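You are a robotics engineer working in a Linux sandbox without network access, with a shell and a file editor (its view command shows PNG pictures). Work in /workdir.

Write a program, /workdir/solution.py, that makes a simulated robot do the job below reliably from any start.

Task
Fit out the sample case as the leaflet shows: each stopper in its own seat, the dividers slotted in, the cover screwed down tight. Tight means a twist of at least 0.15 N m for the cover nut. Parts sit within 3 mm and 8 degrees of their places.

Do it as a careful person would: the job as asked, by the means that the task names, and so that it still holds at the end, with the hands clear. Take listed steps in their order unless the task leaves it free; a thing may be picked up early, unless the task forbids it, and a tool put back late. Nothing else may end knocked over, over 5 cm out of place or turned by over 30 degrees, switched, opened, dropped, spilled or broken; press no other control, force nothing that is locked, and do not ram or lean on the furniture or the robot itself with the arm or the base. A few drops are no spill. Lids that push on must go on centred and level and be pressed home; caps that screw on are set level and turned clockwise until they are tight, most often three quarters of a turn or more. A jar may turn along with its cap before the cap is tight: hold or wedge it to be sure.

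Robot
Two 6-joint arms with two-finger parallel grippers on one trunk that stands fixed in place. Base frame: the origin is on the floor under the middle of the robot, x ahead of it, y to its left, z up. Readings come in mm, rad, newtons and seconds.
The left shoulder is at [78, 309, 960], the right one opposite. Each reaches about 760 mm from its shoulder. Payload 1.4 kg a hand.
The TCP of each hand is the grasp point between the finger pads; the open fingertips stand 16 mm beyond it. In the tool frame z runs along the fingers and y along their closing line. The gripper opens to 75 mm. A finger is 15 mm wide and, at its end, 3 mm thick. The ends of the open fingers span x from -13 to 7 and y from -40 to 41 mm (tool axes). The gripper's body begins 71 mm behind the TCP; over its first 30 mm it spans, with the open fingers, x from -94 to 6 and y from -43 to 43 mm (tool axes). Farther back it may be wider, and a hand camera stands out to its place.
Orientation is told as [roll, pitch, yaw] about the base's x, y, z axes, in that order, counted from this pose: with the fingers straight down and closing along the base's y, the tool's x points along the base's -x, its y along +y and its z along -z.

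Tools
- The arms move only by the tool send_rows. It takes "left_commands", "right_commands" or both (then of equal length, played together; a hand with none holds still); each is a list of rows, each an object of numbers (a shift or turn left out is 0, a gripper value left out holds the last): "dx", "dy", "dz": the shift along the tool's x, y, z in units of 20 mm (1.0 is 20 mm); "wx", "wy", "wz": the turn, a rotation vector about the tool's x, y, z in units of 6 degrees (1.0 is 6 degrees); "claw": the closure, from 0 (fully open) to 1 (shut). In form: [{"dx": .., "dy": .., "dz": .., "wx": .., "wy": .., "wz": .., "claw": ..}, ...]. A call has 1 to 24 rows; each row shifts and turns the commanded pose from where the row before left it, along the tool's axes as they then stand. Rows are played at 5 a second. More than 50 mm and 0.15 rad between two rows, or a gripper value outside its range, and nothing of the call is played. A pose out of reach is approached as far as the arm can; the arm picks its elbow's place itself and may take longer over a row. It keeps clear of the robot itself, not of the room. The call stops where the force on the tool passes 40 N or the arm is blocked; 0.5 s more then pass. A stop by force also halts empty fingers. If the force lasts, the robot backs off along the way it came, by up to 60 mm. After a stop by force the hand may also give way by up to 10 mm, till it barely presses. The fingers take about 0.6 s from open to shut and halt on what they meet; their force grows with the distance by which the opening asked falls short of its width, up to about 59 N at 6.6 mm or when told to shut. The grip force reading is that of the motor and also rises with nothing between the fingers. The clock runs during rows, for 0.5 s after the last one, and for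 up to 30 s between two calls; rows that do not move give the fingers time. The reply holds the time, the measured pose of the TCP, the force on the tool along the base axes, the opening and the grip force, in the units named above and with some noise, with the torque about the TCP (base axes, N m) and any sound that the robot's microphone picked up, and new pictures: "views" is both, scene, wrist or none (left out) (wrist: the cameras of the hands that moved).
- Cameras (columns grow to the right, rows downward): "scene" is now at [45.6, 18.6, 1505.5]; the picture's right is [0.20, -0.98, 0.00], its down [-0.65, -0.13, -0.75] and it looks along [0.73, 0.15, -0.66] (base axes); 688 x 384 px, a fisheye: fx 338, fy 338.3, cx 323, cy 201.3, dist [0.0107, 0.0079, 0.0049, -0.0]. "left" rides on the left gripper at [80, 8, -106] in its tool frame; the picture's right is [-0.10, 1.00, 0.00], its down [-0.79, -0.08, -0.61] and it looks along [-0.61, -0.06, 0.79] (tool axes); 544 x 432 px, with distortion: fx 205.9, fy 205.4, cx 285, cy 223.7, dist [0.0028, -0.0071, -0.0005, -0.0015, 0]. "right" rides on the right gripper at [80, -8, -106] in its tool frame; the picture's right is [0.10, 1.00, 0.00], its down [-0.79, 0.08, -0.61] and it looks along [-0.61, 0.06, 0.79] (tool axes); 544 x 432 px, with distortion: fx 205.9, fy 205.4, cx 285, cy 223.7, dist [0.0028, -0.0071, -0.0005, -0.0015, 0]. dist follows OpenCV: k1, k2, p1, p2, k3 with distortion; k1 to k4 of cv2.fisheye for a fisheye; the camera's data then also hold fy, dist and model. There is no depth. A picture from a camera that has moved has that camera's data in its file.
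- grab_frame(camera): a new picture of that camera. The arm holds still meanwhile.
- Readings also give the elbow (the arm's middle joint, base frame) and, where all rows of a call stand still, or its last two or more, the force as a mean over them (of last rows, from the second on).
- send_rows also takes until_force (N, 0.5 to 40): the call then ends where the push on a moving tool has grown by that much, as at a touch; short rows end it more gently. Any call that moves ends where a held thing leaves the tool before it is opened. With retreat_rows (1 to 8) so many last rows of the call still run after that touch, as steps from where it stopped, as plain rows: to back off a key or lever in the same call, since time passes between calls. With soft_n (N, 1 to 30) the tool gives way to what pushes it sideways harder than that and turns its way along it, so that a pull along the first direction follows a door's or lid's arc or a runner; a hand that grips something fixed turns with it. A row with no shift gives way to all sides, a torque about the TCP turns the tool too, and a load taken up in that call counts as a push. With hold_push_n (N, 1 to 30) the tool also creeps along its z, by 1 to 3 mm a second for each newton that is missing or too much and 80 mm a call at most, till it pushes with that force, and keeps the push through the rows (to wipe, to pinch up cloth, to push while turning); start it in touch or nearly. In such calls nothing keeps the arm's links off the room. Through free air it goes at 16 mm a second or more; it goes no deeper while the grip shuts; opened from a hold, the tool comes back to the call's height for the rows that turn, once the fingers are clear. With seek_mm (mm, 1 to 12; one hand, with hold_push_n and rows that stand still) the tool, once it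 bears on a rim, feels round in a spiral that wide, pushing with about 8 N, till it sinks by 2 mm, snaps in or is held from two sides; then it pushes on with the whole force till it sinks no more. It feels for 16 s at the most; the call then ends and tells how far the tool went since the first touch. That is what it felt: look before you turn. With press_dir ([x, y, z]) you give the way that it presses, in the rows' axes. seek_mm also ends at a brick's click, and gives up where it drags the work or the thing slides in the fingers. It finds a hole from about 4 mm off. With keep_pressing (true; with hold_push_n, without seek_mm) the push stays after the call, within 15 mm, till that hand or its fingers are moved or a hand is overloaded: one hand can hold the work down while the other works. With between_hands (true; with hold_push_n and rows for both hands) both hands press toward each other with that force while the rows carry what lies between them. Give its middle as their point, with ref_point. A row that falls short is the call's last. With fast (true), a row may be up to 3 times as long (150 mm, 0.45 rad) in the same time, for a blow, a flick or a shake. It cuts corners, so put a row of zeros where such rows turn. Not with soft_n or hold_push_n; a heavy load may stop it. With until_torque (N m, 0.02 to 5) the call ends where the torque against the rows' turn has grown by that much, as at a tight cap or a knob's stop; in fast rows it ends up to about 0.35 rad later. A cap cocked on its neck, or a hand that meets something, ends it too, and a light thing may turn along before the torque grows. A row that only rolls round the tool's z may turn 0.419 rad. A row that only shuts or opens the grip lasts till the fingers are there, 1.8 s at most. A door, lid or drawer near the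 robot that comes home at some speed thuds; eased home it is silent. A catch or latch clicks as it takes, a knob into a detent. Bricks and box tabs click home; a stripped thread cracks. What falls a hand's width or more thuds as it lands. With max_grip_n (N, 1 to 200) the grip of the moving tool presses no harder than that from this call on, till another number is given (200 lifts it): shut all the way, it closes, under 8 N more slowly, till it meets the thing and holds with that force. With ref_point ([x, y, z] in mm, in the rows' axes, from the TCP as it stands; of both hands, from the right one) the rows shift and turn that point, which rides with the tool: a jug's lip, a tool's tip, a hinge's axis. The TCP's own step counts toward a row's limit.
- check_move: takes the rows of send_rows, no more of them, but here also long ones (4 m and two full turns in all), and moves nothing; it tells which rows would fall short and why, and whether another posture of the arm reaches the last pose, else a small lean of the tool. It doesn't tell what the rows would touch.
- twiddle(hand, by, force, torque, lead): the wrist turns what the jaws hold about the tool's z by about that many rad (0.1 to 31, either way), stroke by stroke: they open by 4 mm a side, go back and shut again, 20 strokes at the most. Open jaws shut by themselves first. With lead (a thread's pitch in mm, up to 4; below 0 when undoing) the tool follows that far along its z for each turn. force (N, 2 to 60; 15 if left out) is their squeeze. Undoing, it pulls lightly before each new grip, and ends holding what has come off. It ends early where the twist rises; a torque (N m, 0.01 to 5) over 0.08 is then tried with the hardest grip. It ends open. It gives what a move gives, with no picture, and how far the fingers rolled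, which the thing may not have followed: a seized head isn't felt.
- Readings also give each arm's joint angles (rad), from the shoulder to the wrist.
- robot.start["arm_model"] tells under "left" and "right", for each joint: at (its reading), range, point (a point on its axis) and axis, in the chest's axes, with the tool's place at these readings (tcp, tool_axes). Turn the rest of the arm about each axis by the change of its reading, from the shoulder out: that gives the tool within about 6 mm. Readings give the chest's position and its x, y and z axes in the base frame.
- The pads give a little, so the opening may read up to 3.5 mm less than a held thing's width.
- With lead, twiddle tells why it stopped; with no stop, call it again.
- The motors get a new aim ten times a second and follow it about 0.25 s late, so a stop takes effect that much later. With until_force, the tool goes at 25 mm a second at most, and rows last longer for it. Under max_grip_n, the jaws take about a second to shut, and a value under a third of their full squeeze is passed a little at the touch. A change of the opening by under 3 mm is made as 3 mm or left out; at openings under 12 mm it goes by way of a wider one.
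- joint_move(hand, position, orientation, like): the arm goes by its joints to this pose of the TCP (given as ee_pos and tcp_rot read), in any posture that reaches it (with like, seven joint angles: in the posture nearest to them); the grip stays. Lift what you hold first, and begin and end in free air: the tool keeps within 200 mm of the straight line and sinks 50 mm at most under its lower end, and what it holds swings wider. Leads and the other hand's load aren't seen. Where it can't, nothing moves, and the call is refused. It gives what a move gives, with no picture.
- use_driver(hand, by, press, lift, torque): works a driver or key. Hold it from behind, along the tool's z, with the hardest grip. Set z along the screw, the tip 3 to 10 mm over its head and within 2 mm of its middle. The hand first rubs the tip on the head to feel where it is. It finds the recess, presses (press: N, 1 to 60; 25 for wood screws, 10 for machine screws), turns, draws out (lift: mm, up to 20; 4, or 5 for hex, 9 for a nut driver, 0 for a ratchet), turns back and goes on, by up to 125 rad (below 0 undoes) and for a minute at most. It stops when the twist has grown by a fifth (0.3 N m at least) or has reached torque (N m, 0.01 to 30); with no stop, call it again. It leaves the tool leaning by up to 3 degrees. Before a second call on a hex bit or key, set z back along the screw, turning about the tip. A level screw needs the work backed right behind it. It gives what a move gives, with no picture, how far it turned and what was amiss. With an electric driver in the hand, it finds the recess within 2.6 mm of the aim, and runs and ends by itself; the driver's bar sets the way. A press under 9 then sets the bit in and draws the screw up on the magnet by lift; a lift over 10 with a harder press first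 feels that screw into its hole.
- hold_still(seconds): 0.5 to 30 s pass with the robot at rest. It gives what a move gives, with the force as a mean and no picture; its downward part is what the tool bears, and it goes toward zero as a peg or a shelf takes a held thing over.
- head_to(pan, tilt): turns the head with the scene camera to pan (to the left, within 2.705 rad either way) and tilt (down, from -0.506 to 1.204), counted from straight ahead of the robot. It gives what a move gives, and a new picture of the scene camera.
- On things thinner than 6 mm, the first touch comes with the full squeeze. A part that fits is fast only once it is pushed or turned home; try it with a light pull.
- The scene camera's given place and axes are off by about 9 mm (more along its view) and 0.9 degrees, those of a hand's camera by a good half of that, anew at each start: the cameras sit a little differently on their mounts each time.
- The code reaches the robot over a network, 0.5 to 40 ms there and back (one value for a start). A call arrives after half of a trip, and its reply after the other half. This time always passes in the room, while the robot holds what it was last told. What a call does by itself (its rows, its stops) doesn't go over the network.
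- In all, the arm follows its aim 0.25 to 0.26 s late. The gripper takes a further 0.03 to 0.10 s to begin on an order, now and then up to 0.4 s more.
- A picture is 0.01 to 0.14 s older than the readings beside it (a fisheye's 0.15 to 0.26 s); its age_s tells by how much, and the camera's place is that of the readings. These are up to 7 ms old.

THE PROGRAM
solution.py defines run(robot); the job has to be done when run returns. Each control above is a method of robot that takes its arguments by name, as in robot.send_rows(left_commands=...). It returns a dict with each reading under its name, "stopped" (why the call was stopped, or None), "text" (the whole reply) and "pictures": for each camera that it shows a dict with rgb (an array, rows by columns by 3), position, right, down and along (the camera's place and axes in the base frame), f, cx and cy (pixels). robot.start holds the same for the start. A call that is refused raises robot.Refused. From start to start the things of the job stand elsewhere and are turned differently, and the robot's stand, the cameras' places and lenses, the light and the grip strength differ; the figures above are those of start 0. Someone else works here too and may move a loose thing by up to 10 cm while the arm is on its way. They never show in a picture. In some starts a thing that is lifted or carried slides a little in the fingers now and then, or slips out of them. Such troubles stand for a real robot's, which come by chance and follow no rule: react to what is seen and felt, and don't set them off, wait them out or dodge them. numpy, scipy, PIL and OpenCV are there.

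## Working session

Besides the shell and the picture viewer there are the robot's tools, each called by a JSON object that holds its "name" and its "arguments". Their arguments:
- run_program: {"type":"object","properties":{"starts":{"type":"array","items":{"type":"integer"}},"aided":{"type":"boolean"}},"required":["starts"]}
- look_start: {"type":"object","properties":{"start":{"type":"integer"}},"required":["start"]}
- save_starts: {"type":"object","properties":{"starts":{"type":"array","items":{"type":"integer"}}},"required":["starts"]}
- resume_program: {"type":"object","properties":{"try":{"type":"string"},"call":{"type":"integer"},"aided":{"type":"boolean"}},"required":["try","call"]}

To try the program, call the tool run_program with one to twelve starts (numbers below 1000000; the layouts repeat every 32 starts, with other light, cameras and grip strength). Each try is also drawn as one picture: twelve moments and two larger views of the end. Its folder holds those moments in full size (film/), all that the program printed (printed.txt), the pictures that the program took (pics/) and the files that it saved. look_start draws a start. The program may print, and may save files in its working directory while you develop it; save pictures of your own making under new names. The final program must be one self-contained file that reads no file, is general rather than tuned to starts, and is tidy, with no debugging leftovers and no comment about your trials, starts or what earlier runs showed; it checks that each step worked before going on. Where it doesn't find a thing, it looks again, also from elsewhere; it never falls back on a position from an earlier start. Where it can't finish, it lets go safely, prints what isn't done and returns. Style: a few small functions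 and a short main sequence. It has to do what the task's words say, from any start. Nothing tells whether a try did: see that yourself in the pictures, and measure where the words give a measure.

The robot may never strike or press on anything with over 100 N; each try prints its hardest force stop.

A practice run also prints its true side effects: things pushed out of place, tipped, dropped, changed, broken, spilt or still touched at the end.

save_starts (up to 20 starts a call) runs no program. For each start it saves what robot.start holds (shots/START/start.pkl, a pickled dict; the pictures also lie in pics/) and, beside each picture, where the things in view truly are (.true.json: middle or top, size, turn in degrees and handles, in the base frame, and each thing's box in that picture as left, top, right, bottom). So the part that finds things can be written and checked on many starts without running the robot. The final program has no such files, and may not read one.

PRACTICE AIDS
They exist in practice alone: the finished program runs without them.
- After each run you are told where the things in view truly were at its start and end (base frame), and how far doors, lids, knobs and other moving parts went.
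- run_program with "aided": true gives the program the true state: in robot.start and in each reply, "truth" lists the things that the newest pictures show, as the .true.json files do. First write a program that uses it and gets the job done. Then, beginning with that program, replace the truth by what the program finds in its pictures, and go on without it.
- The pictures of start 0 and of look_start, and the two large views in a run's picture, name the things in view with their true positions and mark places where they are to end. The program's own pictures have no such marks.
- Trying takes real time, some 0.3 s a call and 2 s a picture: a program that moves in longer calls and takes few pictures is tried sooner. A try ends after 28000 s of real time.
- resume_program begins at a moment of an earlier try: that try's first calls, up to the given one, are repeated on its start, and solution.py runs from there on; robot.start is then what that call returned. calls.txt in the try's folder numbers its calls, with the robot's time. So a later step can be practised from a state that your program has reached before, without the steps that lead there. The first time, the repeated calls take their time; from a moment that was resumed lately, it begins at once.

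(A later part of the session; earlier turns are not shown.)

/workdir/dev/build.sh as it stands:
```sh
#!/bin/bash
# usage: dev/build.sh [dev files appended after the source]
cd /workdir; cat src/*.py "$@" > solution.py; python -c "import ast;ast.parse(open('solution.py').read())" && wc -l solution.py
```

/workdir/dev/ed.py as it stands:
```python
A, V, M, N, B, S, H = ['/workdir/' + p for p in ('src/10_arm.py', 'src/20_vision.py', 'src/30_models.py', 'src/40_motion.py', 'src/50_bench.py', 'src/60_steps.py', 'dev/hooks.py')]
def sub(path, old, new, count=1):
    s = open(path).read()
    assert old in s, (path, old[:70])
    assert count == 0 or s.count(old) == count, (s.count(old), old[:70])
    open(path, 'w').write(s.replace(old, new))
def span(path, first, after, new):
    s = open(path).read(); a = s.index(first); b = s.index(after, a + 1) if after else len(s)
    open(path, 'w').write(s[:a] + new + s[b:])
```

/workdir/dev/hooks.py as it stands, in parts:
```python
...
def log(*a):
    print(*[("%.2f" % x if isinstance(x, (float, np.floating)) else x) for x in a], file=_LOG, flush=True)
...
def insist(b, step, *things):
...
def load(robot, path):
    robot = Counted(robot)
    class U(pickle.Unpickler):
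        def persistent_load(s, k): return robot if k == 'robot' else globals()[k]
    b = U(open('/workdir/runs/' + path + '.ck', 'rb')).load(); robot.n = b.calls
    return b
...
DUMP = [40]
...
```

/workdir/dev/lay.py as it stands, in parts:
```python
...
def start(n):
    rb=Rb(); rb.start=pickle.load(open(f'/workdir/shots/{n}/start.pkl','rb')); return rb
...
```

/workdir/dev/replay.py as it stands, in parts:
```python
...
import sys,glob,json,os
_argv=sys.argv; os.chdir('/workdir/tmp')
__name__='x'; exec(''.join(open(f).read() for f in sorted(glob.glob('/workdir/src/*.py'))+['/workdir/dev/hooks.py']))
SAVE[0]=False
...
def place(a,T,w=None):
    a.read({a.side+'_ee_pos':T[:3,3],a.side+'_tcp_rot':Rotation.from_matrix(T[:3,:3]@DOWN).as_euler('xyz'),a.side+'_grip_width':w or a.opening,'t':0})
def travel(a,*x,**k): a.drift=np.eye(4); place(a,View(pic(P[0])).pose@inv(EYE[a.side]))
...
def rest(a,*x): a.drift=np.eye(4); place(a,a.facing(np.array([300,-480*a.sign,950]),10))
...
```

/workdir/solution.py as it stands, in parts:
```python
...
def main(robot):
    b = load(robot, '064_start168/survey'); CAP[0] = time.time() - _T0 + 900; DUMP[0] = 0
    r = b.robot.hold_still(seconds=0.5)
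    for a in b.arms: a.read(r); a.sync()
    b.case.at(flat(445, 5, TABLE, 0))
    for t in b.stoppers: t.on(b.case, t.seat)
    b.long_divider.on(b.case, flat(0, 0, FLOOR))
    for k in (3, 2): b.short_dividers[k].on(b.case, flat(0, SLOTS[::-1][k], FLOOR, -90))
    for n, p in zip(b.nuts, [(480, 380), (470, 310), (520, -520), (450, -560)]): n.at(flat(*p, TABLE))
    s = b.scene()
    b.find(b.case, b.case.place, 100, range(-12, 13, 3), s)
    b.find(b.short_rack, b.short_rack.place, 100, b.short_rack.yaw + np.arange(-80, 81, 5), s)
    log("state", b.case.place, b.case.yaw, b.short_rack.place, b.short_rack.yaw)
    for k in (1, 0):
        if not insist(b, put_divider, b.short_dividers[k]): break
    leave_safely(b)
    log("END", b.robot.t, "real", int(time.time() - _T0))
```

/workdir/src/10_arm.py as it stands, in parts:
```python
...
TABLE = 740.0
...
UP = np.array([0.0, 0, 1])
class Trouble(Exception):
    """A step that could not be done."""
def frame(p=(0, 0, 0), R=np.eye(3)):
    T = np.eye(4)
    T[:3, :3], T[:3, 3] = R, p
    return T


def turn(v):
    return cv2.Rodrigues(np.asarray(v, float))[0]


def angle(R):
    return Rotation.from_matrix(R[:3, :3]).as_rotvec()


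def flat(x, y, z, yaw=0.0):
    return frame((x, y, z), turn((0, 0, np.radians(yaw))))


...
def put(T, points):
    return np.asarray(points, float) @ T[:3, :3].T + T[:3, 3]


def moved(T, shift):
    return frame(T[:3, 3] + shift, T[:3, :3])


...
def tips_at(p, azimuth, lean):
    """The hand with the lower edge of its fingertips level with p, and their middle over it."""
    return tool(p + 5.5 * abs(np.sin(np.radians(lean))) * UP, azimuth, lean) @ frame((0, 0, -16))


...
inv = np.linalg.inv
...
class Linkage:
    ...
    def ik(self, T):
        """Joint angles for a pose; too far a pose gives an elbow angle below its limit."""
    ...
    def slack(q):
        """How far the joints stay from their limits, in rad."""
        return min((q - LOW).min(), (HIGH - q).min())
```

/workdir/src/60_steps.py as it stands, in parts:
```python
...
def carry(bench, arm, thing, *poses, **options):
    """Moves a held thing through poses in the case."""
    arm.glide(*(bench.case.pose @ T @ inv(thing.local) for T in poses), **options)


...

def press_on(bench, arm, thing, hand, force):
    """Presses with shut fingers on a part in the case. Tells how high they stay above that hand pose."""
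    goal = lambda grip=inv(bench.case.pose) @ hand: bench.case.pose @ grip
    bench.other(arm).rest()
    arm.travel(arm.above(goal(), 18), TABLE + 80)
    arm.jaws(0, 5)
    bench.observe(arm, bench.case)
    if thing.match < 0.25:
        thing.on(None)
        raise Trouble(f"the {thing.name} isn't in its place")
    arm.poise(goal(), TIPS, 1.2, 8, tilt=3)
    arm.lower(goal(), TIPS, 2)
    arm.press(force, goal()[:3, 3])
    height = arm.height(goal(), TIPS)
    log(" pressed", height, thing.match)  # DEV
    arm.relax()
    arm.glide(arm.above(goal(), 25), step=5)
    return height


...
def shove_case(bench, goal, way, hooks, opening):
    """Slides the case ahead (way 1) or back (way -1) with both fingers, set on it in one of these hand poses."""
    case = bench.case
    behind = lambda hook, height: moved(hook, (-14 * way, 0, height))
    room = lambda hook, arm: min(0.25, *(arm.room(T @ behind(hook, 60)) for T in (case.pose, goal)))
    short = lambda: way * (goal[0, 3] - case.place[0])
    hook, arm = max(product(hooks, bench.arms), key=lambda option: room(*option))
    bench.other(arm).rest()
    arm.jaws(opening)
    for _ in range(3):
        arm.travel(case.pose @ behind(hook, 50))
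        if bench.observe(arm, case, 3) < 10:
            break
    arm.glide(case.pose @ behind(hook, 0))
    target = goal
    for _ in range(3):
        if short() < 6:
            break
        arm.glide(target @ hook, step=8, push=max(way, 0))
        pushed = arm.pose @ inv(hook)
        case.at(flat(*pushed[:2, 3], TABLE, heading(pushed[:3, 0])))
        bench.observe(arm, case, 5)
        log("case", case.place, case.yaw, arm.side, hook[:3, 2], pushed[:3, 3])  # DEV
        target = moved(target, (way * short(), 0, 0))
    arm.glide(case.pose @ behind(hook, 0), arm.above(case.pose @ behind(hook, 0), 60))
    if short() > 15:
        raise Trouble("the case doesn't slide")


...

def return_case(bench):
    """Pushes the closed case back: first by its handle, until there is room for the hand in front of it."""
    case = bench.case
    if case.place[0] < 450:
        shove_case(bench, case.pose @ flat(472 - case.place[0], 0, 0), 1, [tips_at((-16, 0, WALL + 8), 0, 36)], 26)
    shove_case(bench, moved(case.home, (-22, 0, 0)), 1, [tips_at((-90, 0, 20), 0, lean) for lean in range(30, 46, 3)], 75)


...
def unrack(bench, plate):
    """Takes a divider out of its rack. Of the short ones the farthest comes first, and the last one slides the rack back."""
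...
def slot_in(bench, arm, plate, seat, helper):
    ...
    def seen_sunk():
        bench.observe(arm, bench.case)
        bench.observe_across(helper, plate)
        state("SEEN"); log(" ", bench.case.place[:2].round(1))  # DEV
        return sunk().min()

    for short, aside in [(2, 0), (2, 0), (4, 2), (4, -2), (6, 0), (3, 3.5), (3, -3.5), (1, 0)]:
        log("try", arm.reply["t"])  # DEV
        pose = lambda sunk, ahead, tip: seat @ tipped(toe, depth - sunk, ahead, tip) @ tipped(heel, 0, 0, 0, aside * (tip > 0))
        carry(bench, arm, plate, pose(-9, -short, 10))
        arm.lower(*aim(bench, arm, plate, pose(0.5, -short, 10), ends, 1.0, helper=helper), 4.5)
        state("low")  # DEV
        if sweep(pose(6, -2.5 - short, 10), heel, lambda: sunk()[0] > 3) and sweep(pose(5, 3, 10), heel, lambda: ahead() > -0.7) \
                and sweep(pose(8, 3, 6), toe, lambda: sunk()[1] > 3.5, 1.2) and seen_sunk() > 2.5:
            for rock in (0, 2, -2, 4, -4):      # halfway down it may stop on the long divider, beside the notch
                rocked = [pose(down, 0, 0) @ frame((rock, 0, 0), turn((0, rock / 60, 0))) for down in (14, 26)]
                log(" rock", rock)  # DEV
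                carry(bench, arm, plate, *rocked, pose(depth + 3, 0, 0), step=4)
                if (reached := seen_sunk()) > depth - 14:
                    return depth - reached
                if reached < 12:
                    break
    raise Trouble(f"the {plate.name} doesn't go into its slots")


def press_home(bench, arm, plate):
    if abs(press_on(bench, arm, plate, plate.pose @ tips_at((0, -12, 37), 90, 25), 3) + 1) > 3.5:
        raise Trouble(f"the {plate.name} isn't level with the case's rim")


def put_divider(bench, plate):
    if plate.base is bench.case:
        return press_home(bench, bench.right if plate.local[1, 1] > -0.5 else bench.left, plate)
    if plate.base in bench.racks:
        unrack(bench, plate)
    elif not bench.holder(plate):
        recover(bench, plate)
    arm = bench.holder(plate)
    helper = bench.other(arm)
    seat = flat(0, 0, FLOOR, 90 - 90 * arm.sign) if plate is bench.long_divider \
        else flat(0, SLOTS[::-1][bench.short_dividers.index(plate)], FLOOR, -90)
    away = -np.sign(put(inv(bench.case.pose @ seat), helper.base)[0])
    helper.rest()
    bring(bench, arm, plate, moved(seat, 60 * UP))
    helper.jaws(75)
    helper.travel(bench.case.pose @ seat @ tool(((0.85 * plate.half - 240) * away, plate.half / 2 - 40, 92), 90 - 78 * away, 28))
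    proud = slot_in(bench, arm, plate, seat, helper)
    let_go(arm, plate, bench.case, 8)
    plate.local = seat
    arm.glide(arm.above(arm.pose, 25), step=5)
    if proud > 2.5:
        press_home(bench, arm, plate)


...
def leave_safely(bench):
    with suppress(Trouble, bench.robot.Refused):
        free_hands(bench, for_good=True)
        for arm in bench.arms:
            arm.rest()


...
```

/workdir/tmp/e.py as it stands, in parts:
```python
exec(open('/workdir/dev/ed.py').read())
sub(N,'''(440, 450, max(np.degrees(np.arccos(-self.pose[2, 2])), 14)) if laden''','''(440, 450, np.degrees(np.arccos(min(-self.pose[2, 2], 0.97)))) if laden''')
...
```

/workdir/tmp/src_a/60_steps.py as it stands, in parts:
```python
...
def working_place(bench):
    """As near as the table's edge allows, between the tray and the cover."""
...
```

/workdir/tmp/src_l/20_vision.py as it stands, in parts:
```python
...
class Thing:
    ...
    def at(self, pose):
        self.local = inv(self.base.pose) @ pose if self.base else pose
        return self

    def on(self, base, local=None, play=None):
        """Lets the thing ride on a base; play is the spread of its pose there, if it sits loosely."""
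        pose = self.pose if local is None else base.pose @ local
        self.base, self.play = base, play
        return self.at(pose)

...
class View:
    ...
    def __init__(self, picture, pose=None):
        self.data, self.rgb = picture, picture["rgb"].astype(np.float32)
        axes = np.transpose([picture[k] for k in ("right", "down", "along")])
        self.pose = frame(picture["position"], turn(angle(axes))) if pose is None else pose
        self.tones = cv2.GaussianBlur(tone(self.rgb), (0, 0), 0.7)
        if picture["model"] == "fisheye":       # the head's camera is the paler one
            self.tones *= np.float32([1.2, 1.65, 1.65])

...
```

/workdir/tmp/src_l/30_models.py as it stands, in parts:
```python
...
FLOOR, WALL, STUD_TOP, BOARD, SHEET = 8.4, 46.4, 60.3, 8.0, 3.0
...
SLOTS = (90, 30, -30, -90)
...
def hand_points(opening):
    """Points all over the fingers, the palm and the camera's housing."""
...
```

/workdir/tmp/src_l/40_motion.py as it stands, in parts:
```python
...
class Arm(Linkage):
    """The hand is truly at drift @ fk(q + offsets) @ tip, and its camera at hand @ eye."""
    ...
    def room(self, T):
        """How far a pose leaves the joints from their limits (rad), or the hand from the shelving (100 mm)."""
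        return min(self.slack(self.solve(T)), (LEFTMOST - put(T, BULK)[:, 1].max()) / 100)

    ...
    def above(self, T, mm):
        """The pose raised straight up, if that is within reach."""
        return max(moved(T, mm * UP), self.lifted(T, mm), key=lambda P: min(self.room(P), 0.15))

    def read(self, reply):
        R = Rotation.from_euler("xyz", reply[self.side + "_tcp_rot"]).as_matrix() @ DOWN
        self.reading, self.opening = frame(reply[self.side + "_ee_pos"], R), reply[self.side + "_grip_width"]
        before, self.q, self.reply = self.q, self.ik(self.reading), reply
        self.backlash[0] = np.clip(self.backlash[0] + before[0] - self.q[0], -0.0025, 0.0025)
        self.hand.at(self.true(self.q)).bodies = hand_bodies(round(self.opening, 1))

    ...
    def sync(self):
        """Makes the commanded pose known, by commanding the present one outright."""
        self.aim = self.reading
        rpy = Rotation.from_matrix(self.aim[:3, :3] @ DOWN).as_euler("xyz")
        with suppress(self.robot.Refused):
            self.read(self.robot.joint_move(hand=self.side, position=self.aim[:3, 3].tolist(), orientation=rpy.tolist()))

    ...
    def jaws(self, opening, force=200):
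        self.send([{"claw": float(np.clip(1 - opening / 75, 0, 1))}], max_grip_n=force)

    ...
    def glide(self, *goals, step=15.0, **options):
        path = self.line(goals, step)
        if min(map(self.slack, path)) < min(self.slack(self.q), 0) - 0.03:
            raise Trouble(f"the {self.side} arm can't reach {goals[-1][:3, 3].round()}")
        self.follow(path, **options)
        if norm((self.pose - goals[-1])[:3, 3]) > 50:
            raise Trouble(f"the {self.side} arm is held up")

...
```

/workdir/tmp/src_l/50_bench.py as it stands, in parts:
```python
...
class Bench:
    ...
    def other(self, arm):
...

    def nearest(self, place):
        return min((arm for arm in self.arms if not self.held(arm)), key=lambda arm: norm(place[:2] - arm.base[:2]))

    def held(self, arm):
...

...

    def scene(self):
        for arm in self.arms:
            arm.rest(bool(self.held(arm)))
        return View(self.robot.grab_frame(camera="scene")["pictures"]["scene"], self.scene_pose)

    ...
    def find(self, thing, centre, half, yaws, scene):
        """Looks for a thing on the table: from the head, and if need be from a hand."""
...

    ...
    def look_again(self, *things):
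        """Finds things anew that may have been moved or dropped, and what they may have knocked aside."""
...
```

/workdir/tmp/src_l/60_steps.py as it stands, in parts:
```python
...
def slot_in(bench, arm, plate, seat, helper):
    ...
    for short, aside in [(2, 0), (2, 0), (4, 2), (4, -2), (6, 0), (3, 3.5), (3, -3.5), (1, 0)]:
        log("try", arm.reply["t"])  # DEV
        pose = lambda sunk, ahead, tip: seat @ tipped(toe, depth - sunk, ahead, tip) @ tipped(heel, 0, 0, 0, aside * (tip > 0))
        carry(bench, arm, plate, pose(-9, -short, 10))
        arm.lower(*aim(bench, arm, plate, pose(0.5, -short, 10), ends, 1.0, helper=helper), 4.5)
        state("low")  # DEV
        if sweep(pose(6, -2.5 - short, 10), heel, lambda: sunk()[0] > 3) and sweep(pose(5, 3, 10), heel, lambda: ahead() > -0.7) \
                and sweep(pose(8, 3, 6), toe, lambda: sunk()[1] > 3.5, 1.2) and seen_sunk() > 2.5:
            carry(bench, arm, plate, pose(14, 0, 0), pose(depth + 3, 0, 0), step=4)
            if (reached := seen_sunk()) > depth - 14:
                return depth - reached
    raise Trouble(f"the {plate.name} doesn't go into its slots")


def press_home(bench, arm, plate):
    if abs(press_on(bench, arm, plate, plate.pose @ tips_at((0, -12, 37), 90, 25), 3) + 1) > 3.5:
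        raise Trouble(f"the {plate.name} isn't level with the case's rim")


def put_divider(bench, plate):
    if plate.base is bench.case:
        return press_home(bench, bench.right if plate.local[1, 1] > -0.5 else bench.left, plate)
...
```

```bash
cd /workdir && export OMP_NUM_THREADS=1 && python - <<'EOF'
exec(open('dev/ed.py').read())
span(S,'''            for rock in (0, 2, -2, 4, -4):''','''    raise Trouble(f"the {plate.name} doesn't go into its slots")''','''            carry(bench, arm, plate, pose(14, 0, 0), pose(depth + 3, 0, 0), step=4)
            reached = seen_sunk()
            for side in (3, -3, 5, -5):
                if 12 < reached < 28:       # it sits on the long divider, until their notches are wiggled into line
                    log(" rock", side)  # DEV
                    carry(bench, arm, plate, pose(23, -4, 0) @ flat(side, 0, 0), pose(28, -4, 0) @ flat(-side, 0, 0),
                          pose(depth, -2, 0), step=2.5, push=1.2)
                    reached = seen_sunk()
            if reached > 25:
                return depth - reached
        if has_crept(bench):
            break
''')
sub(S,'''    hook, arm = max(product(hooks, bench.arms), key=lambda option: room(*option))
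    bench.other(arm).rest()
''','''    hook, arm = max(product(hooks, bench.free_arms()), key=lambda option: room(*option))
    bench.rest(bench.other(arm))
''')
sub(S,'''def return_case(bench):''','''def has_crept(bench):
    return bench.case.place[0] > bench.working_place[0, 3] + 22


def redraw_case(bench):
    """Draws the filled case back to its working place, with the fingers above the middle cork."""
    hooks = [tips_at((10 * np.tan(np.radians(lean)) - 64.5, 0, 36), 0, lean) for lean in range(0, 31, 5)]
    shove_case(bench, bench.working_place, -1, hooks, 30)


def return_case(bench):''')
sub(S,'''    if plate.base in bench.racks:
        unrack(bench, plate)''','''    if has_crept(bench) and plate.base:
        redraw_case(bench)
    if plate.base in bench.racks:
        unrack(bench, plate)''')
sub(B,'''    def nearest(self, place):
        return min((arm for arm in self.arms if not self.held(arm)), key''','''    def free_arms(self):
        return [arm for arm in self.arms if not self.held(arm)]

    def nearest(self, place):
        return min(self.free_arms(), key''')
sub(B,'''    def scene(self):
        for arm in self.arms:
            arm.rest(bool(self.held(arm)))
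''','''    def rest(self, arm):
        arm.rest(laden=bool(self.held(arm)))

    def scene(self):
        for arm in self.arms:
            self.rest(arm)
''')
EOF
cat > dev/x_notch.py <<'EOF'
_slot_in = slot_in
def slot_in(b, arm, plate, seat, helper):
    for k in range(3 if plate is b.short_dividers[1] else 1):
        log("ROUND", k); proud = _slot_in(b, arm, plate, seat, helper)
        if time.time() > CAP[0] + _T0 - 650: break
    if plate is b.short_dividers[1]:
        arm.glide(moved(arm.pose, (40, 25, 0)), step=4, push=1); b.case.at(moved(b.case.pose, (40, 25, 0)))
    return proud
def main(robot):
    b = load(robot, '064_start168/survey'); CAP[0] = time.time() - _T0 + 1200; DUMP[0] = 0
    r = b.robot.hold_still(seconds=0.5)
    for a in b.arms: a.read(r); a.sync()
    b.case.at(flat(435, 0, TABLE, 0)); b.working_place = flat(432, -3, TABLE)
    for t in b.stoppers: t.on(b.case, t.seat)
    b.long_divider.on(b.case, flat(0, 0, FLOOR))
    for k in (3, 2): b.short_dividers[k].on(b.case, flat(0, SLOTS[::-1][k], FLOOR, -90))
    for n, p in zip(b.nuts, [(480, 380), (470, 310), (520, -520), (450, -560)]): n.at(flat(*p, TABLE))
    s = b.scene()
    b.find(b.case, b.case.place, 100, range(-12, 13, 3), s)
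    b.find(b.short_rack, b.short_rack.place, 100, b.short_rack.yaw + np.arange(-80, 81, 5), s)
    log("state", b.case.place, b.case.yaw, b.short_rack.place, b.short_rack.yaw)
    if insist(b, put_divider, b.short_dividers[1]):
        unrack(b, b.short_dividers[0]); b.look_again(b.case)
        insist(b, put_divider, b.short_dividers[0])
    leave_safely(b)
    log("END", b.robot.t, "real", int(time.time() - _T0))
EOF
dev/build.sh dev/hooks.py dev/x_notch.py
```

```text
2308 solution.py
```

{"name": "resume_program", "arguments": {"try": "064_start168", "call": 925}}

```text
start 168: the program ran to its end; ended at 1589 s after 268 calls; force stops 0; side effects: show cross is still touched; show case is still touched; picture: runs/068_start168/film.png
truly, at the start (base frame, mm): sample case middle [569.0, -4.0, 770.0], turned -95.0 degrees; long wine cork middle [455.0, -382.0, 760.0], turned -91.0 degrees; natural wine cork middle [459.0, -229.0, 760.0], turned -91.0 degrees; fat sparkling cork middle [454.0, -433.0, 763.0], turned -91.0 degrees; dark granule cork middle [458.0, -280.0, 759.0], turned -91.0 degrees; short wine cork middle [456.0, -331.0, 759.0], turned -91.0 degrees; plastic-top stopper middle [528.0, -333.0, 764.0], turned -91.0 degrees; wood-top stopper middle [526.0, -435.0, 765.0], turned -91.0 degrees; jar bung middle [531.0, -231.0, 760.0], turned -91.0 degrees; metal-top stopper middle [530.0, -282.0, 764.0], turned -91.0 degrees; tapered flask cork middle [527.0, -384.0, 764.0], turned -91.0 degrees; long divider middle [743.0, 31.0, 766.0], turned -99.0 degrees; short divider middle [658.0, -331.0, 766.0], turned -77.0 degrees; short divider middle [693.0, -323.0, 766.0], turned -77.0 degrees; short divider middle [728.0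, -314.0, 766.0], turned -77.0 degrees; short divider middle [763.0, -306.0, 766.0], turned -77.0 degrees
truly, at the end (base frame, mm): sample case middle [461.0, 29.0, 770.0], turned -79.0 degrees; long wine cork middle [404.0, 141.0, 761.0], turned -79.0 degrees; natural wine cork middle [414.0, 82.0, 760.0], turned -79.0 degrees; fat sparkling cork middle [427.0, 22.0, 763.0], turned -79.0 degrees; short wine cork middle [450.0, -97.0, 759.0], turned -79.0 degrees; plastic-top stopper middle [473.0, 154.0, 764.0], turned -49.0 degrees; wood-top stopper middle [485.0, 94.0, 766.0], turned -58.0 degrees; jar bung middle [495.0, 35.0, 760.0], turned -79.0 degrees; metal-top stopper middle [507.0, -23.0, 764.0], turned -78.0 degrees; tapered flask cork middle [519.0, -83.0, 764.0], turned -78.0 degrees; long divider middle [461.0, 29.0, 766.0], turned -79.0 degrees; short divider middle [667.0, -357.0, 766.0], turned -38.0 degrees; short divider middle [467.0, -1.0, 789.0], turned 11.0 degrees; short divider middle [456.0, 58.0, 766.0], turned 11.0 degrees; short divider middle [444.0, 117.0, 766.0], turned 11.0 degrees; case cover middle [676.0, 311.0, 753.0], turned -4.0 degrees
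Trouble: the short divider doesn't go into its slots.
Trouble: the short divider doesn't go into its slots.
CRASH
```

```bash
cd /workdir; grep -v -E "nudge|poise|fit|spot| m 0" runs/068_start168/log.txt | sed 's/  */ /g; s/\[ /[/g' | tr '\n' '|' | sed 's/CRASH.*//' | cut -c1-9000
```

```text
state [432.3 -3.39 740. ] 1.01 [690.53 -333.7 740. ] 50.79|STEP put_divider short divider 1229.80 call 8 real 10|short divider right [0. 0.53 -0.85] 0.34 1229.80| shut [-2.98 1.15 0.78]| gripped 3.20 [-3.32 0.82 0.76]|ROUND 0|try 1254.70| low [1.2 -3.1 -3. ] [0.8 -3. 3.2]| A| A| s [-0.6 -1.9 -7.7] [-0.3 -1.5 3.4]| s [-1.1 -0.9 -9.1] [2.5 -0.4 2.8]| B| s [2.5 -1.8 -11.4] [4.1 -1.5 -1.3]| s [0.8 -1.1 -8.9] [4.4 -0.8 -1.1]| s [1. -2.9 -15.5] [-0.4 -2.5 -6. ]| SEEN [0.8 -2. -14.7] [-0.7 -1.7 -4.9]| [431.1 -3.6]| SEEN [-0.8 -0.8 -28.9] [-0.7 -0.8 -27.5]| [431.1 -4.5]| rock 3| SEEN [-0.6 -0.3 -27.5] [-0.8 -0.3 -27.1]| [431.3 -5.1]| rock -3| SEEN [-0.9 -0.3 -26.8] [-1. -0.3 -26.7]| [432.9 -4.2]| rock 5| SEEN [-0.3 -0.2 -26.7] [-0.7 -0.2 -26.5]| [433.3 -4.1]| rock -5| SEEN [-1.1 -0.3 -26.3] [-1. -0.3 -26.7]| [436. -1.4]|ROUND 1|try 1300.90| low [0.5 -4.4 -8.4] [1. -4. 1.5]| A| A| s [-1. -1.5 -5.3] [-0.4 -1.1 6.1]| s [-1.7 -1.2 -7.7] [2. -0.6 4.6]| s [0.9 -1. -8.1] [-1.5 -0.4 4.7]| s [-2.1 -1.1 -9.3] [3.2 -0.5 2.7]| s [1.5 -0.7 -6.7] [-3.1 -0.1 6.3]| B| s [0.1 -2.1 -13. ] [0.7 -1.8 -3.5]| SEEN [0.2 -1.1 -13.1] [0.1 -0.7 -2.4]| [437.6 -0.7]|try 1327.10| low [0.5 -4.8 -8.7] [0.9 -4.3 4.1]| A| A| s [-0.2 -0.4 -4.7] [-0.5 0. 6.1]| B| s [0.9 -1.1 -13.2] [1. -0.8 -4.5]| SEEN [-0.6 -0.6 -12.4] [-0.2 -0.3 -3. ]| [437.9 -1.1]| SEEN [-0.2 0.3 -27.5] [-0.1 0.3 -27.9]| [440.6 0.8]| rock 3| SEEN [0. 0.4 -27.3] [-0.3 0.4 -27.4]| [440.4 -0.2]| rock -3| SEEN [-0.3 0.1 -26.3] [-0.7 0.1 -26.4]| [441.4 0.7]|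 rock 5| SEEN [-0. -0.2 -25.9] [-0.7 -0.2 -26.3]| [441.8 0.2]| rock -5| SEEN [-0.1 0.4 -25.8] [-1.2 0.4 -25.6]| [444.6 3.2]|ROUND 2|try 1360.90| low [0.4 -4.2 -9.3] [1.1 -3.7 2.4]| A| A| s [-0.8 -1.3 -7.2] [-0.2 -0.9 3.4]| s [-1.6 -1.1 -8.4] [1.6 -0.6 3.1]| s [0.1 -1.2 -7.4] [-1.8 -0.6 5.5]| s [-2.9 -1.6 -10.6] [3. -0.9 1.3]| s [1.2 -0.3 -5.1] [-3.8 0.4 7.5]| B| s [-0.3 -1.5 -12. ] [0.5 -1.2 -2.6]| s [-1.9 -0.9 -12.2] [0.9 -0.7 -4.7]| SEEN [-1.8 -0.7 -11.3] [0.2 -0.5 -4.1]| [446.1 4.1]| SEEN [-1. -0.1 -28. ] [-1.4 -0. -25.1]| [450.9 6.2]| rock 3| SEEN [-0.5 -1.1 -26.1] [-1.1 -1. -20.9]| [453.2 6.9]| rock -3| SEEN [-2.8 -1.8 -23.9] [-4.1 -1.7 -19.8]| [461.6 8.9]| rock 5| SEEN [-1.9 -0.4 -22.3] [-2.8 -0.3 -22.6]| [466.3 12.9]| rock -5| SEEN [-1.8 0.5 -22.6] [-2.8 0.5 -21.6]| [473. 17.6]|TROUBLE the short divider doesn't go into its slots 1405.00| [121] trouble scene| [122] trouble left 74.70| [123] trouble right 3.20|SAVED tr123 call 147 t 1405.00| again case [475.13 20.71 740. ] 1.58| again short divider [495.47 -471.4 926.99] -111.88|case [432.71 7.24 740. ] 7.99 left [0.09 0. -1. ] [439.77 0.67 736.74]|ROUND 0|try 1443.00| low [0.6 -3.1 -6.4] [0.7 -2.7 4.2]| A| A| s [-0.2 4.1 -1.1] [-0.8 4.4 7.8]| B| s [-0.3 6.4 -3.8] [-0.9 6.5 0.5]| s [-2.1 6.7 -2.5] [0.8 6.7 0.6]| s [-1.2 6.4 -3.4] [-5.1 6.5 1.3]| s [-2.2 6.8 -2.3] [3.3 7. 0.8]| s [-1.5 6.7 -4. ] [-8.7 7. 0.8]| s [-2.4 6.4 -2.4] [-3.2 6.4 0.6]|try 1471.80| low [1. -3.9 -9.2] [1.1 -3.2 5.2]| A| A| s [-0.2 -0.7 -7.1] [0. -0.3 4.4]| B| s [0.4 -2.3 -19. ] [1.1 -1.9 -8.5]| SEEN [-0.7 -0.8 -16.1] [0. -0.5 -8.2]| [430.5 5. ]| SEEN [-0.9 -0.3 -21.1] [-2.5 -0.3 -21.7]| [438.7 8.7]| rock 3| SEEN [-1.5 -0.4 -20.2] [-3. -0.4 -20.1]| [442.7 9.8]| rock -3| SEEN [-5.7 -2. -14.1] [-6.6 -1.9 -18.1]| [448.9 10.7]| rock 5| SEEN [-6.2 -2.5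 -13.4] [-7.5 -2.5 -17.2]| [454.2 13.4]| rock -5| SEEN [-13.5 3.9 -9.3] [-14.4 4. -14.6]| [459.7 11.5]|TROUBLE the short divider doesn't go into its slots 1508.50| [190] trouble scene| [191] trouble left 74.90| [192] trouble right 3.20|SAVED tr192 call 216 t 1508.50| again case [470.67 27.68 740. ] 7.60| again short divider [489.8 -472.87 931.58] -112.29|case [430.66 10.24 740. ] 9.82 left [0. 0. -1.] [438.69 0.76 737.94]|ROUND 0|try 1548.80| low [-0.3 -2.7 -5.9] [0. -2.4 2.9]| A| A| s [-2.6 -0.2 -6.1] [-1.9 0.1 4.1]| B| s [-0.6 -1.7 -17.1] [0.6 -1.3 -7.3]| SEEN [-2.1 -1.3 -16. ] [-0.9 -1. -7.1]| [431.3 6. ]| SEEN [-0.3 -0.7 -16.6] [-3.6 -0.7 -17. ]| [439.1 10.6]| rock 3|
```

```bash
cd /workdir && export OMP_NUM_THREADS=1 && cat > dev/post.py <<'EOF'
import sys,glob,json,os
_argv=sys.argv; os.chdir('/workdir/tmp')
__name__='x'; exec(''.join(open(f).read() for f in sorted(glob.glob('/workdir/src/*.py'))+['/workdir/dev/hooks.py']))
run_=glob.glob('/workdir/runs/'+_argv[1])[0]
num=lambda p:int(p.split('/')[-1].split('_')[0])
class R: start=pickle.load(open('/workdir/shots/168/start.pkl','rb'))
Arm.sync=lambda a:None
a=Arm(R(),_argv[2])
for p in sorted(glob.glob(run_+'/pics/*%s.json'%a.side),key=num):
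    if int(_argv[3])<=num(p)<=int(_argv[4]):
        d=json.load(open(p)); T=frame(d['position'],turn(angle(np.transpose([d[k] for k in ("right","down","along")]))))@inv(a.eye)
        q=a.ik(T); print(num(p),T[:3,3].round(),'lean %.0f'%np.degrees(np.arccos(-T[2,2])),q,'slack %.2f'%a.slack(q),'low %.0f'%(put(T,hand_points(4))[-84:,2].min()-TABLE))
EOF
python dev/post.py 068_start168 right 0 90; echo; python dev/post.py 064_start168 right 955 1035; ls runs/068_start168/film
```

```text
955 [382.  53. 856.] lean 45 [0.97 0.54 1.77 0.28 2.15 0.8 ] slack 0.92 low 110
960 [389.  53. 856.] lean 41 [0.93 0.56 1.7  0.34 2.08 0.79] slack 0.99 low 120
969 [389.  55. 855.] lean 41 [0.94 0.57 1.7  0.34 2.08 0.78] slack 0.99 low 118
973 [387.  53. 835.] lean 42 [0.94 0.59 1.76 0.25 2.08 0.78] slack 0.99 low 97
976 [383.  55. 801.] lean 45 [0.96 0.65 1.84 0.07 2.14 0.79] slack 0.93 low 55
987 [ 672. -311.  847.] lean 39 [0.05 1.15 0.66 0.76 1.98 0.63] slack 0.21 low 116
989 [ 677. -313.  814.] lean 39 [0.05 1.21 0.69 0.68 1.98 0.63] slack 0.24 low 83
994 [ 674. -313.  801.] lean 39 [0.05 1.22 0.7  0.66 2.   0.63] slack 0.25 low 70
1001 [389.  -7. 857.] lean 38 [0.83 0.42 1.9  0.29 2.   0.7 ] slack 1.07 low 128
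1006 [394.  -8. 851.] lean 35 [0.8  0.46 1.84 0.35 1.95 0.69] slack 1.12 low 131
1013 [377.  -5. 838.] lean 43 [0.87 0.41 2.03 0.12 2.07 0.72] slack 0.97 low 99
1017 [380.  -7. 841.] lean 41 [0.86 0.42 2.   0.17 2.04 0.72] slack 1.00 low 105
1020 [380.  -7. 841.] lean 41 [0.85 0.42 2.   0.17 2.04 0.72] slack 1.00 low 106
1029 [379. -10. 820.] lean 41 [0.85 0.45 2.06 0.06 2.03 0.7 ] slack 0.94 low 83
1032 [382.  -5. 803.] lean 45 [ 0.88  0.5   2.1  -0.09  2.1   0.71] slack 0.90 low 56
1035 [383.  -3. 844.] lean 42 [0.86 0.42 1.99 0.15 2.05 0.71] slack 1.01 low 106
00_1215s.png
01_1230s.png
02_1297s.png
03_1297s.png
04_1365s.png
05_1406s.png
06_1420s.png
07_1495s.png
08_1512s.png
09_1512s.png
10_1525s.png
11_1589s.png
```

View /workdir/runs/068_start168/film.png

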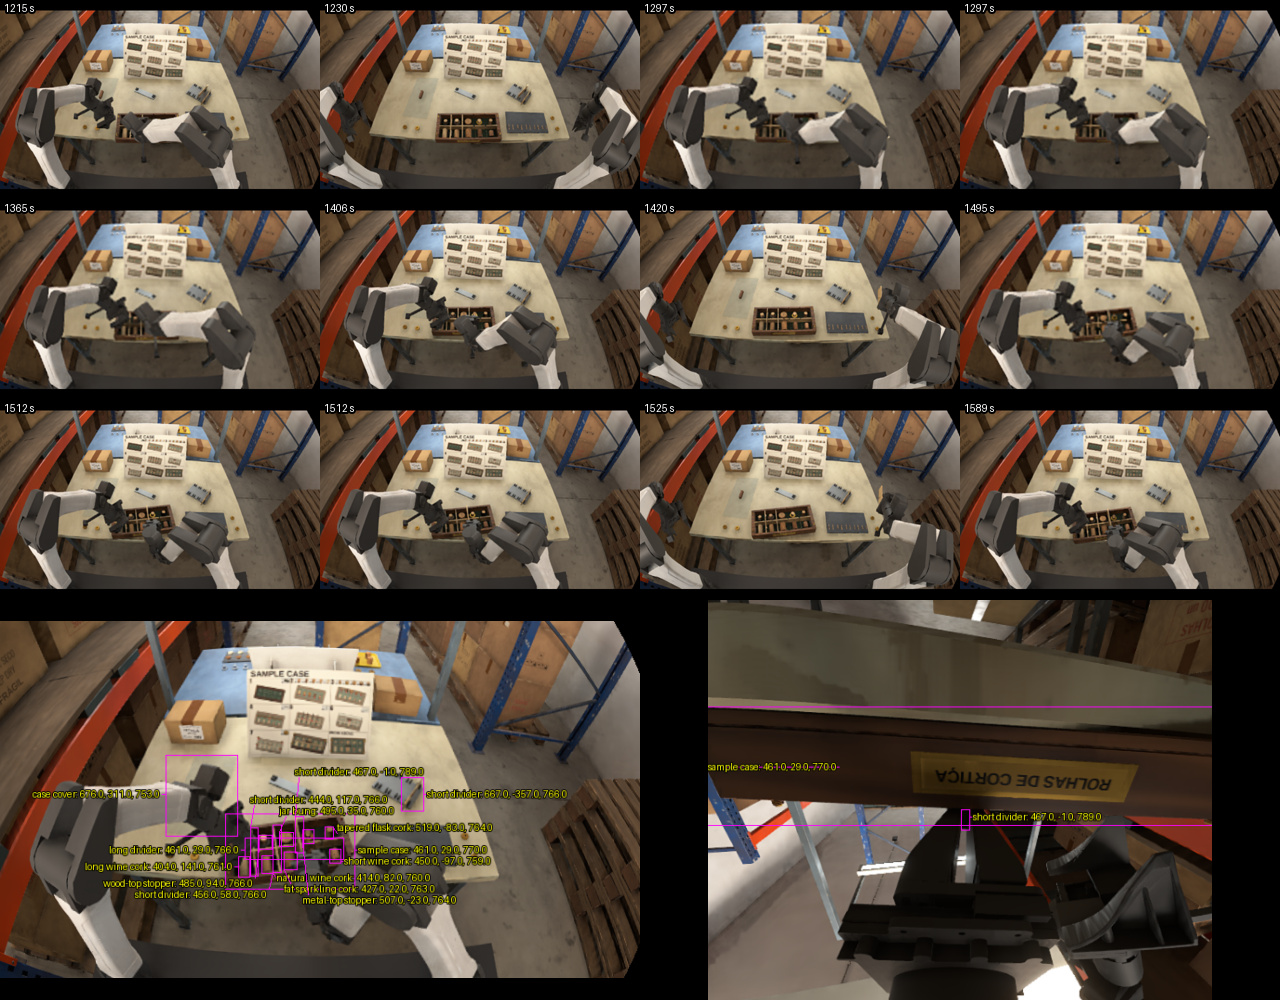

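```bash
cd /workdir && ls runs/064_start168/pics | grep png | sort -n | awk -F_ '$1>=925 && $1<=961' | sed 's/.png//; s/_right/R/; s/_left/L/' | tr '\n' ' '; python dev/post.py 064_start168 right 925 950; python dev/p.py 064_start168 5 1.8 200,110,360,310 930-960:right 987-1006:right
```

```text
927R 928L 930R 931L 941R 943R 948R 955R 960R 961L 927 [377. 116. 831.] lean 46 [1.06 0.76 1.5  0.36 2.21 0.89] slack 0.86 low 84
930 [374. 116. 800.] lean 50 [1.08 0.79 1.62 0.15 2.26 0.87] slack 0.81 low 43
941 [ 694. -286.  833.] lean 46 [0.11 1.16 0.77 0.54 2.06 0.66] slack 0.32 low 83
943 [ 691. -285.  808.] lean 47 [0.11 1.16 0.87 0.43 2.06 0.66] slack 0.42 low 58
948 [ 691. -285.  804.] lean 46 [0.11 1.17 0.85 0.44 2.06 0.66] slack 0.40 low 55
11
```

View /workdir/tmp/a.png

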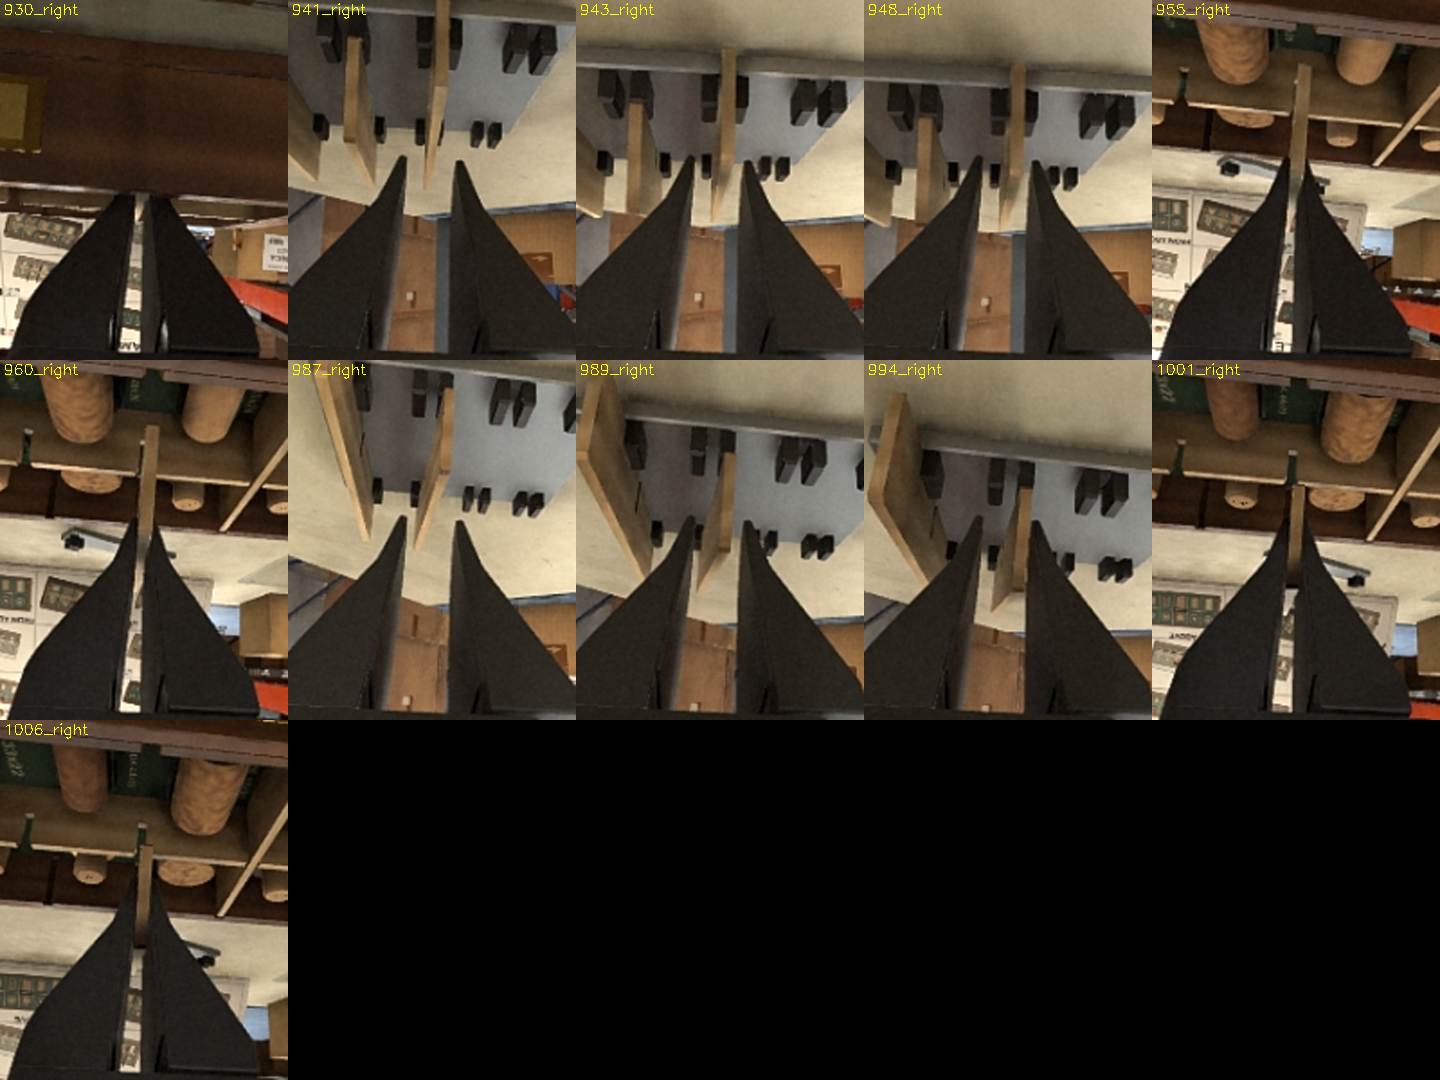

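```bash
cd /workdir && export OMP_NUM_THREADS=1 && python - <<'EOF'
exec(open('dev/ed.py').read())
span(S,'''            reached = seen_sunk()
''','''        if has_crept(bench):
            break''','''            if (reached := seen_sunk()) > 12:       # fingers that grip deep meet the rim early
                return depth - reached
''')
sub(S,'''    shove_case(bench, bench.working_place, -1, hooks, 30)''','''    shove_case(bench, flat(bench.working_place[0, 3], put(bench.case.pose, (-68, 0, 0))[1], TABLE), -1, hooks, 30)''')
sub(S,'''"""Draws the filled case back to its working place, with the fingers above the middle cork."""''','''"""Draws the filled case straight back to its working place, with the fingers above the middle cork."""''')
sub(S,'''def press_on(bench, arm, thing, hand, force):''','''def press_on(bench, arm, thing, hand, force, above=18):''')
sub(S,'''    arm.travel(arm.above(goal(), 18), TABLE + 80)''','''    arm.travel(arm.above(goal(), above), TABLE + 62 + above)''')
sub(S,'''    if thing.match < 0.25:''','''    if thing in bench.stoppers and thing.match < 0.25:''')
sub(S,'''tips_at((0, -12, 37), 90, 25), 3) + 1) > 3.5:''','''tips_at((0, -12, 37), 90, 25), 3, 36) + 1) > 3.5:''')
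EOF
cat > dev/x_notch.py <<'EOF'
def main(robot):
    b = load(robot, '064_start168/survey'); CAP[0] = time.time() - _T0 + 1200; DUMP[0] = 0
    r = b.robot.hold_still(seconds=0.5)
    for a in b.arms: a.read(r); a.sync()
    b.case.at(flat(435, 0, TABLE, 0)); b.working_place = flat(432, -3, TABLE)
    for t in b.stoppers: t.on(b.case, t.seat)
    b.long_divider.on(b.case, flat(0, 0, FLOOR))
    for k in (3, 2): b.short_dividers[k].on(b.case, flat(0, SLOTS[::-1][k], FLOOR, -90))
    for n, p in zip(b.nuts, [(480, 380), (470, 310), (520, -520), (450, -560)]): n.at(flat(*p, TABLE))
    s = b.scene()
    b.find(b.case, b.case.place, 100, range(-12, 13, 3), s)
    b.find(b.short_rack, b.short_rack.place, 100, b.short_rack.yaw + np.arange(-80, 81, 5), s)
    log("state", b.case.place, b.case.yaw, b.short_rack.place, b.short_rack.yaw)
    if insist(b, put_divider, b.short_dividers[1]):
        a = b.right; b.left.rest(); a.jaws(30)
        h = b.case.pose @ tips_at((50, 0, 39), 0, 5)
        a.travel(moved(h, 30 * UP)); a.glide(h, moved(h, (52, 5, 0)), step=6, push=1); a.glide(moved(h, (40, 5, 40)))
        b.case.at(moved(b.case.pose, (40, 0, 0)))
        unrack(b, b.short_dividers[0]); b.look_again(b.case)
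        insist(b, put_divider, b.short_dividers[0])
    leave_safely(b)
    log("END", b.robot.t, "real", int(time.time() - _T0))
EOF
dev/build.sh dev/hooks.py dev/x_notch.py
```

```text
2297 solution.py
```

{"name": "resume_program", "arguments": {"try": "064_start168", "call": 925}}

```text
start 168: the program ran to its end; ended at 1313 s after 70 calls; force stops 0; side effects: none; picture: runs/069_start168/film.png
truly, at the start (base frame, mm): sample case middle [569.0, -4.0, 770.0], turned -95.0 degrees; long wine cork middle [455.0, -382.0, 760.0], turned -91.0 degrees; natural wine cork middle [459.0, -229.0, 760.0], turned -91.0 degrees; fat sparkling cork middle [454.0, -433.0, 763.0], turned -91.0 degrees; dark granule cork middle [458.0, -280.0, 759.0], turned -91.0 degrees; short wine cork middle [456.0, -331.0, 759.0], turned -91.0 degrees; plastic-top stopper middle [528.0, -333.0, 764.0], turned -91.0 degrees; wood-top stopper middle [526.0, -435.0, 765.0], turned -91.0 degrees; jar bung middle [531.0, -231.0, 760.0], turned -91.0 degrees; metal-top stopper middle [530.0, -282.0, 764.0], turned -91.0 degrees; tapered flask cork middle [527.0, -384.0, 764.0], turned -91.0 degrees; long divider middle [743.0, 31.0, 766.0], turned -99.0 degrees; short divider middle [658.0, -331.0, 766.0], turned -77.0 degrees; short divider middle [693.0, -323.0, 766.0], turned -77.0 degrees; short divider middle [728.0, -314.0, 766.0], turned -77.0 degrees; short divider middle [763.0, -306.0, 766.0], turned -77.0 degrees
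truly, at the end (base frame, mm): sample case middle [449.0, 8.0, 770.0], turned -88.0 degrees; long wine cork middle [410.0, 128.0, 761.0], turned -88.0 degrees; natural wine cork middle [411.0, 66.0, 760.0], turned -87.0 degrees; fat sparkling cork middle [414.0, 5.0, 763.0], turned -87.0 degrees; dark granule cork middle [418.0, -54.0, 760.0], turned -87.0 degrees; short wine cork middle [419.0, -113.0, 759.0], turned -87.0 degrees; plastic-top stopper middle [479.0, 130.0, 764.0], turned -57.0 degrees; wood-top stopper middle [482.0, 69.0, 766.0], turned -67.0 degrees; jar bung middle [484.0, 9.0, 760.0], turned -88.0 degrees; metal-top stopper middle [487.0, -50.0, 764.0], turned -87.0 degrees; tapered flask cork middle [489.0, -111.0, 764.0], turned -87.0 degrees; long divider middle [449.0, 8.0, 766.0], turned -88.0 degrees; short divider middle [666.0, -357.0, 766.0], turned -38.0 degrees; short divider middle [450.0, -22.0, 766.0], turned 2.0 degrees; short divider middle [448.0, 38.0, 766.0], turned 3.0 degrees; short divider middle [446.0, 98.0, 766.0], turned 2.0 degrees
CRASH
```

```bash
cd /workdir; grep -v -E "nudge|poise|fit|spot| m 0" runs/069_start168/log.txt | sed 's/  */ /g; s/\[ /[/g' | tr '\n' '|'  | cut -c1-3000
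```

```text
state [432.31 -3.38 740. ] 1.01 [690.62 -333.63 740. ] 50.81|STEP put_divider short divider 1229.80 call 8 real 10|short divider right [0. 0.53 -0.85] 0.34 1229.80| gripped 3.20 [-0.11 0.51 0.11]|try 1252.50| low [0.4 -3.7 -4. ] [0.3 -3.5 2.4]| A| A| s [-0.6 -1.6 -6.7] [-0.1 -1.2 4.6]| s [-1.4 -1.4 -8.2] [2.3 -0.9 3.3]| s [1.1 -1.5 -7. ] [-0.7 -1. 5.4]| s [-1.8 -1.4 -9.5] [4.2 -0.8 2.1]| s [2.7 -0.5 -5.5] [-1.8 0.2 7.5]| B| s [0.5 -2. -11.7] [1.2 -1.7 -2.5]| s [-1.5 -1.7 -12.3] [1. -1.4 -4.4]| SEEN [-1.4 -1. -13.2] [0.4 -0.7 -4.2]| [431.4 -3.8]| SEEN [-0.6 0.1 -24. ] [0. 0.1 -23.2]| [435.3 -2.6]| pressed -0.53 0.94|CRASH Traceback (most recent call last):| File "solution.py", line 2245, in run| try: main(robot)| ~~~~^^^^^^^| File "solution.py", line 2292, in main| a.travel(moved(h, 30 * UP)); a.glide(h, moved(h, (52, 5, 0)), step=6, push=1); a.glide(moved(h, (40, 5, 40)))| ~~~~~~~~^^^^^^^^^^^^^^^^^^^| File "solution.py", line 777, in travel| self.glide(*across, goal, step=step)| ~~~~~~~~~~^^^^^^^^^^^^^^^^^^^^^^^^^^| File "solution.py", line 757, in glide| raise Trouble(f"the {self.side} arm can't reach {goals[-1][:3, 3].round()}")|<run_path>.Trouble: the right arm can't reach [485. 1. 825.]||
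```

```bash
cd /workdir && sed -i 's/tips_at((50, 0, 39), 0, 5)/tips_at((50, 0, 39), 0, 22)/' dev/x_notch.py && dev/build.sh dev/hooks.py dev/x_notch.py; python dev/p.py 064_start168 4 0.95 100,60,470,330 825-905:right
```

```text
2297 solution.py
12
```

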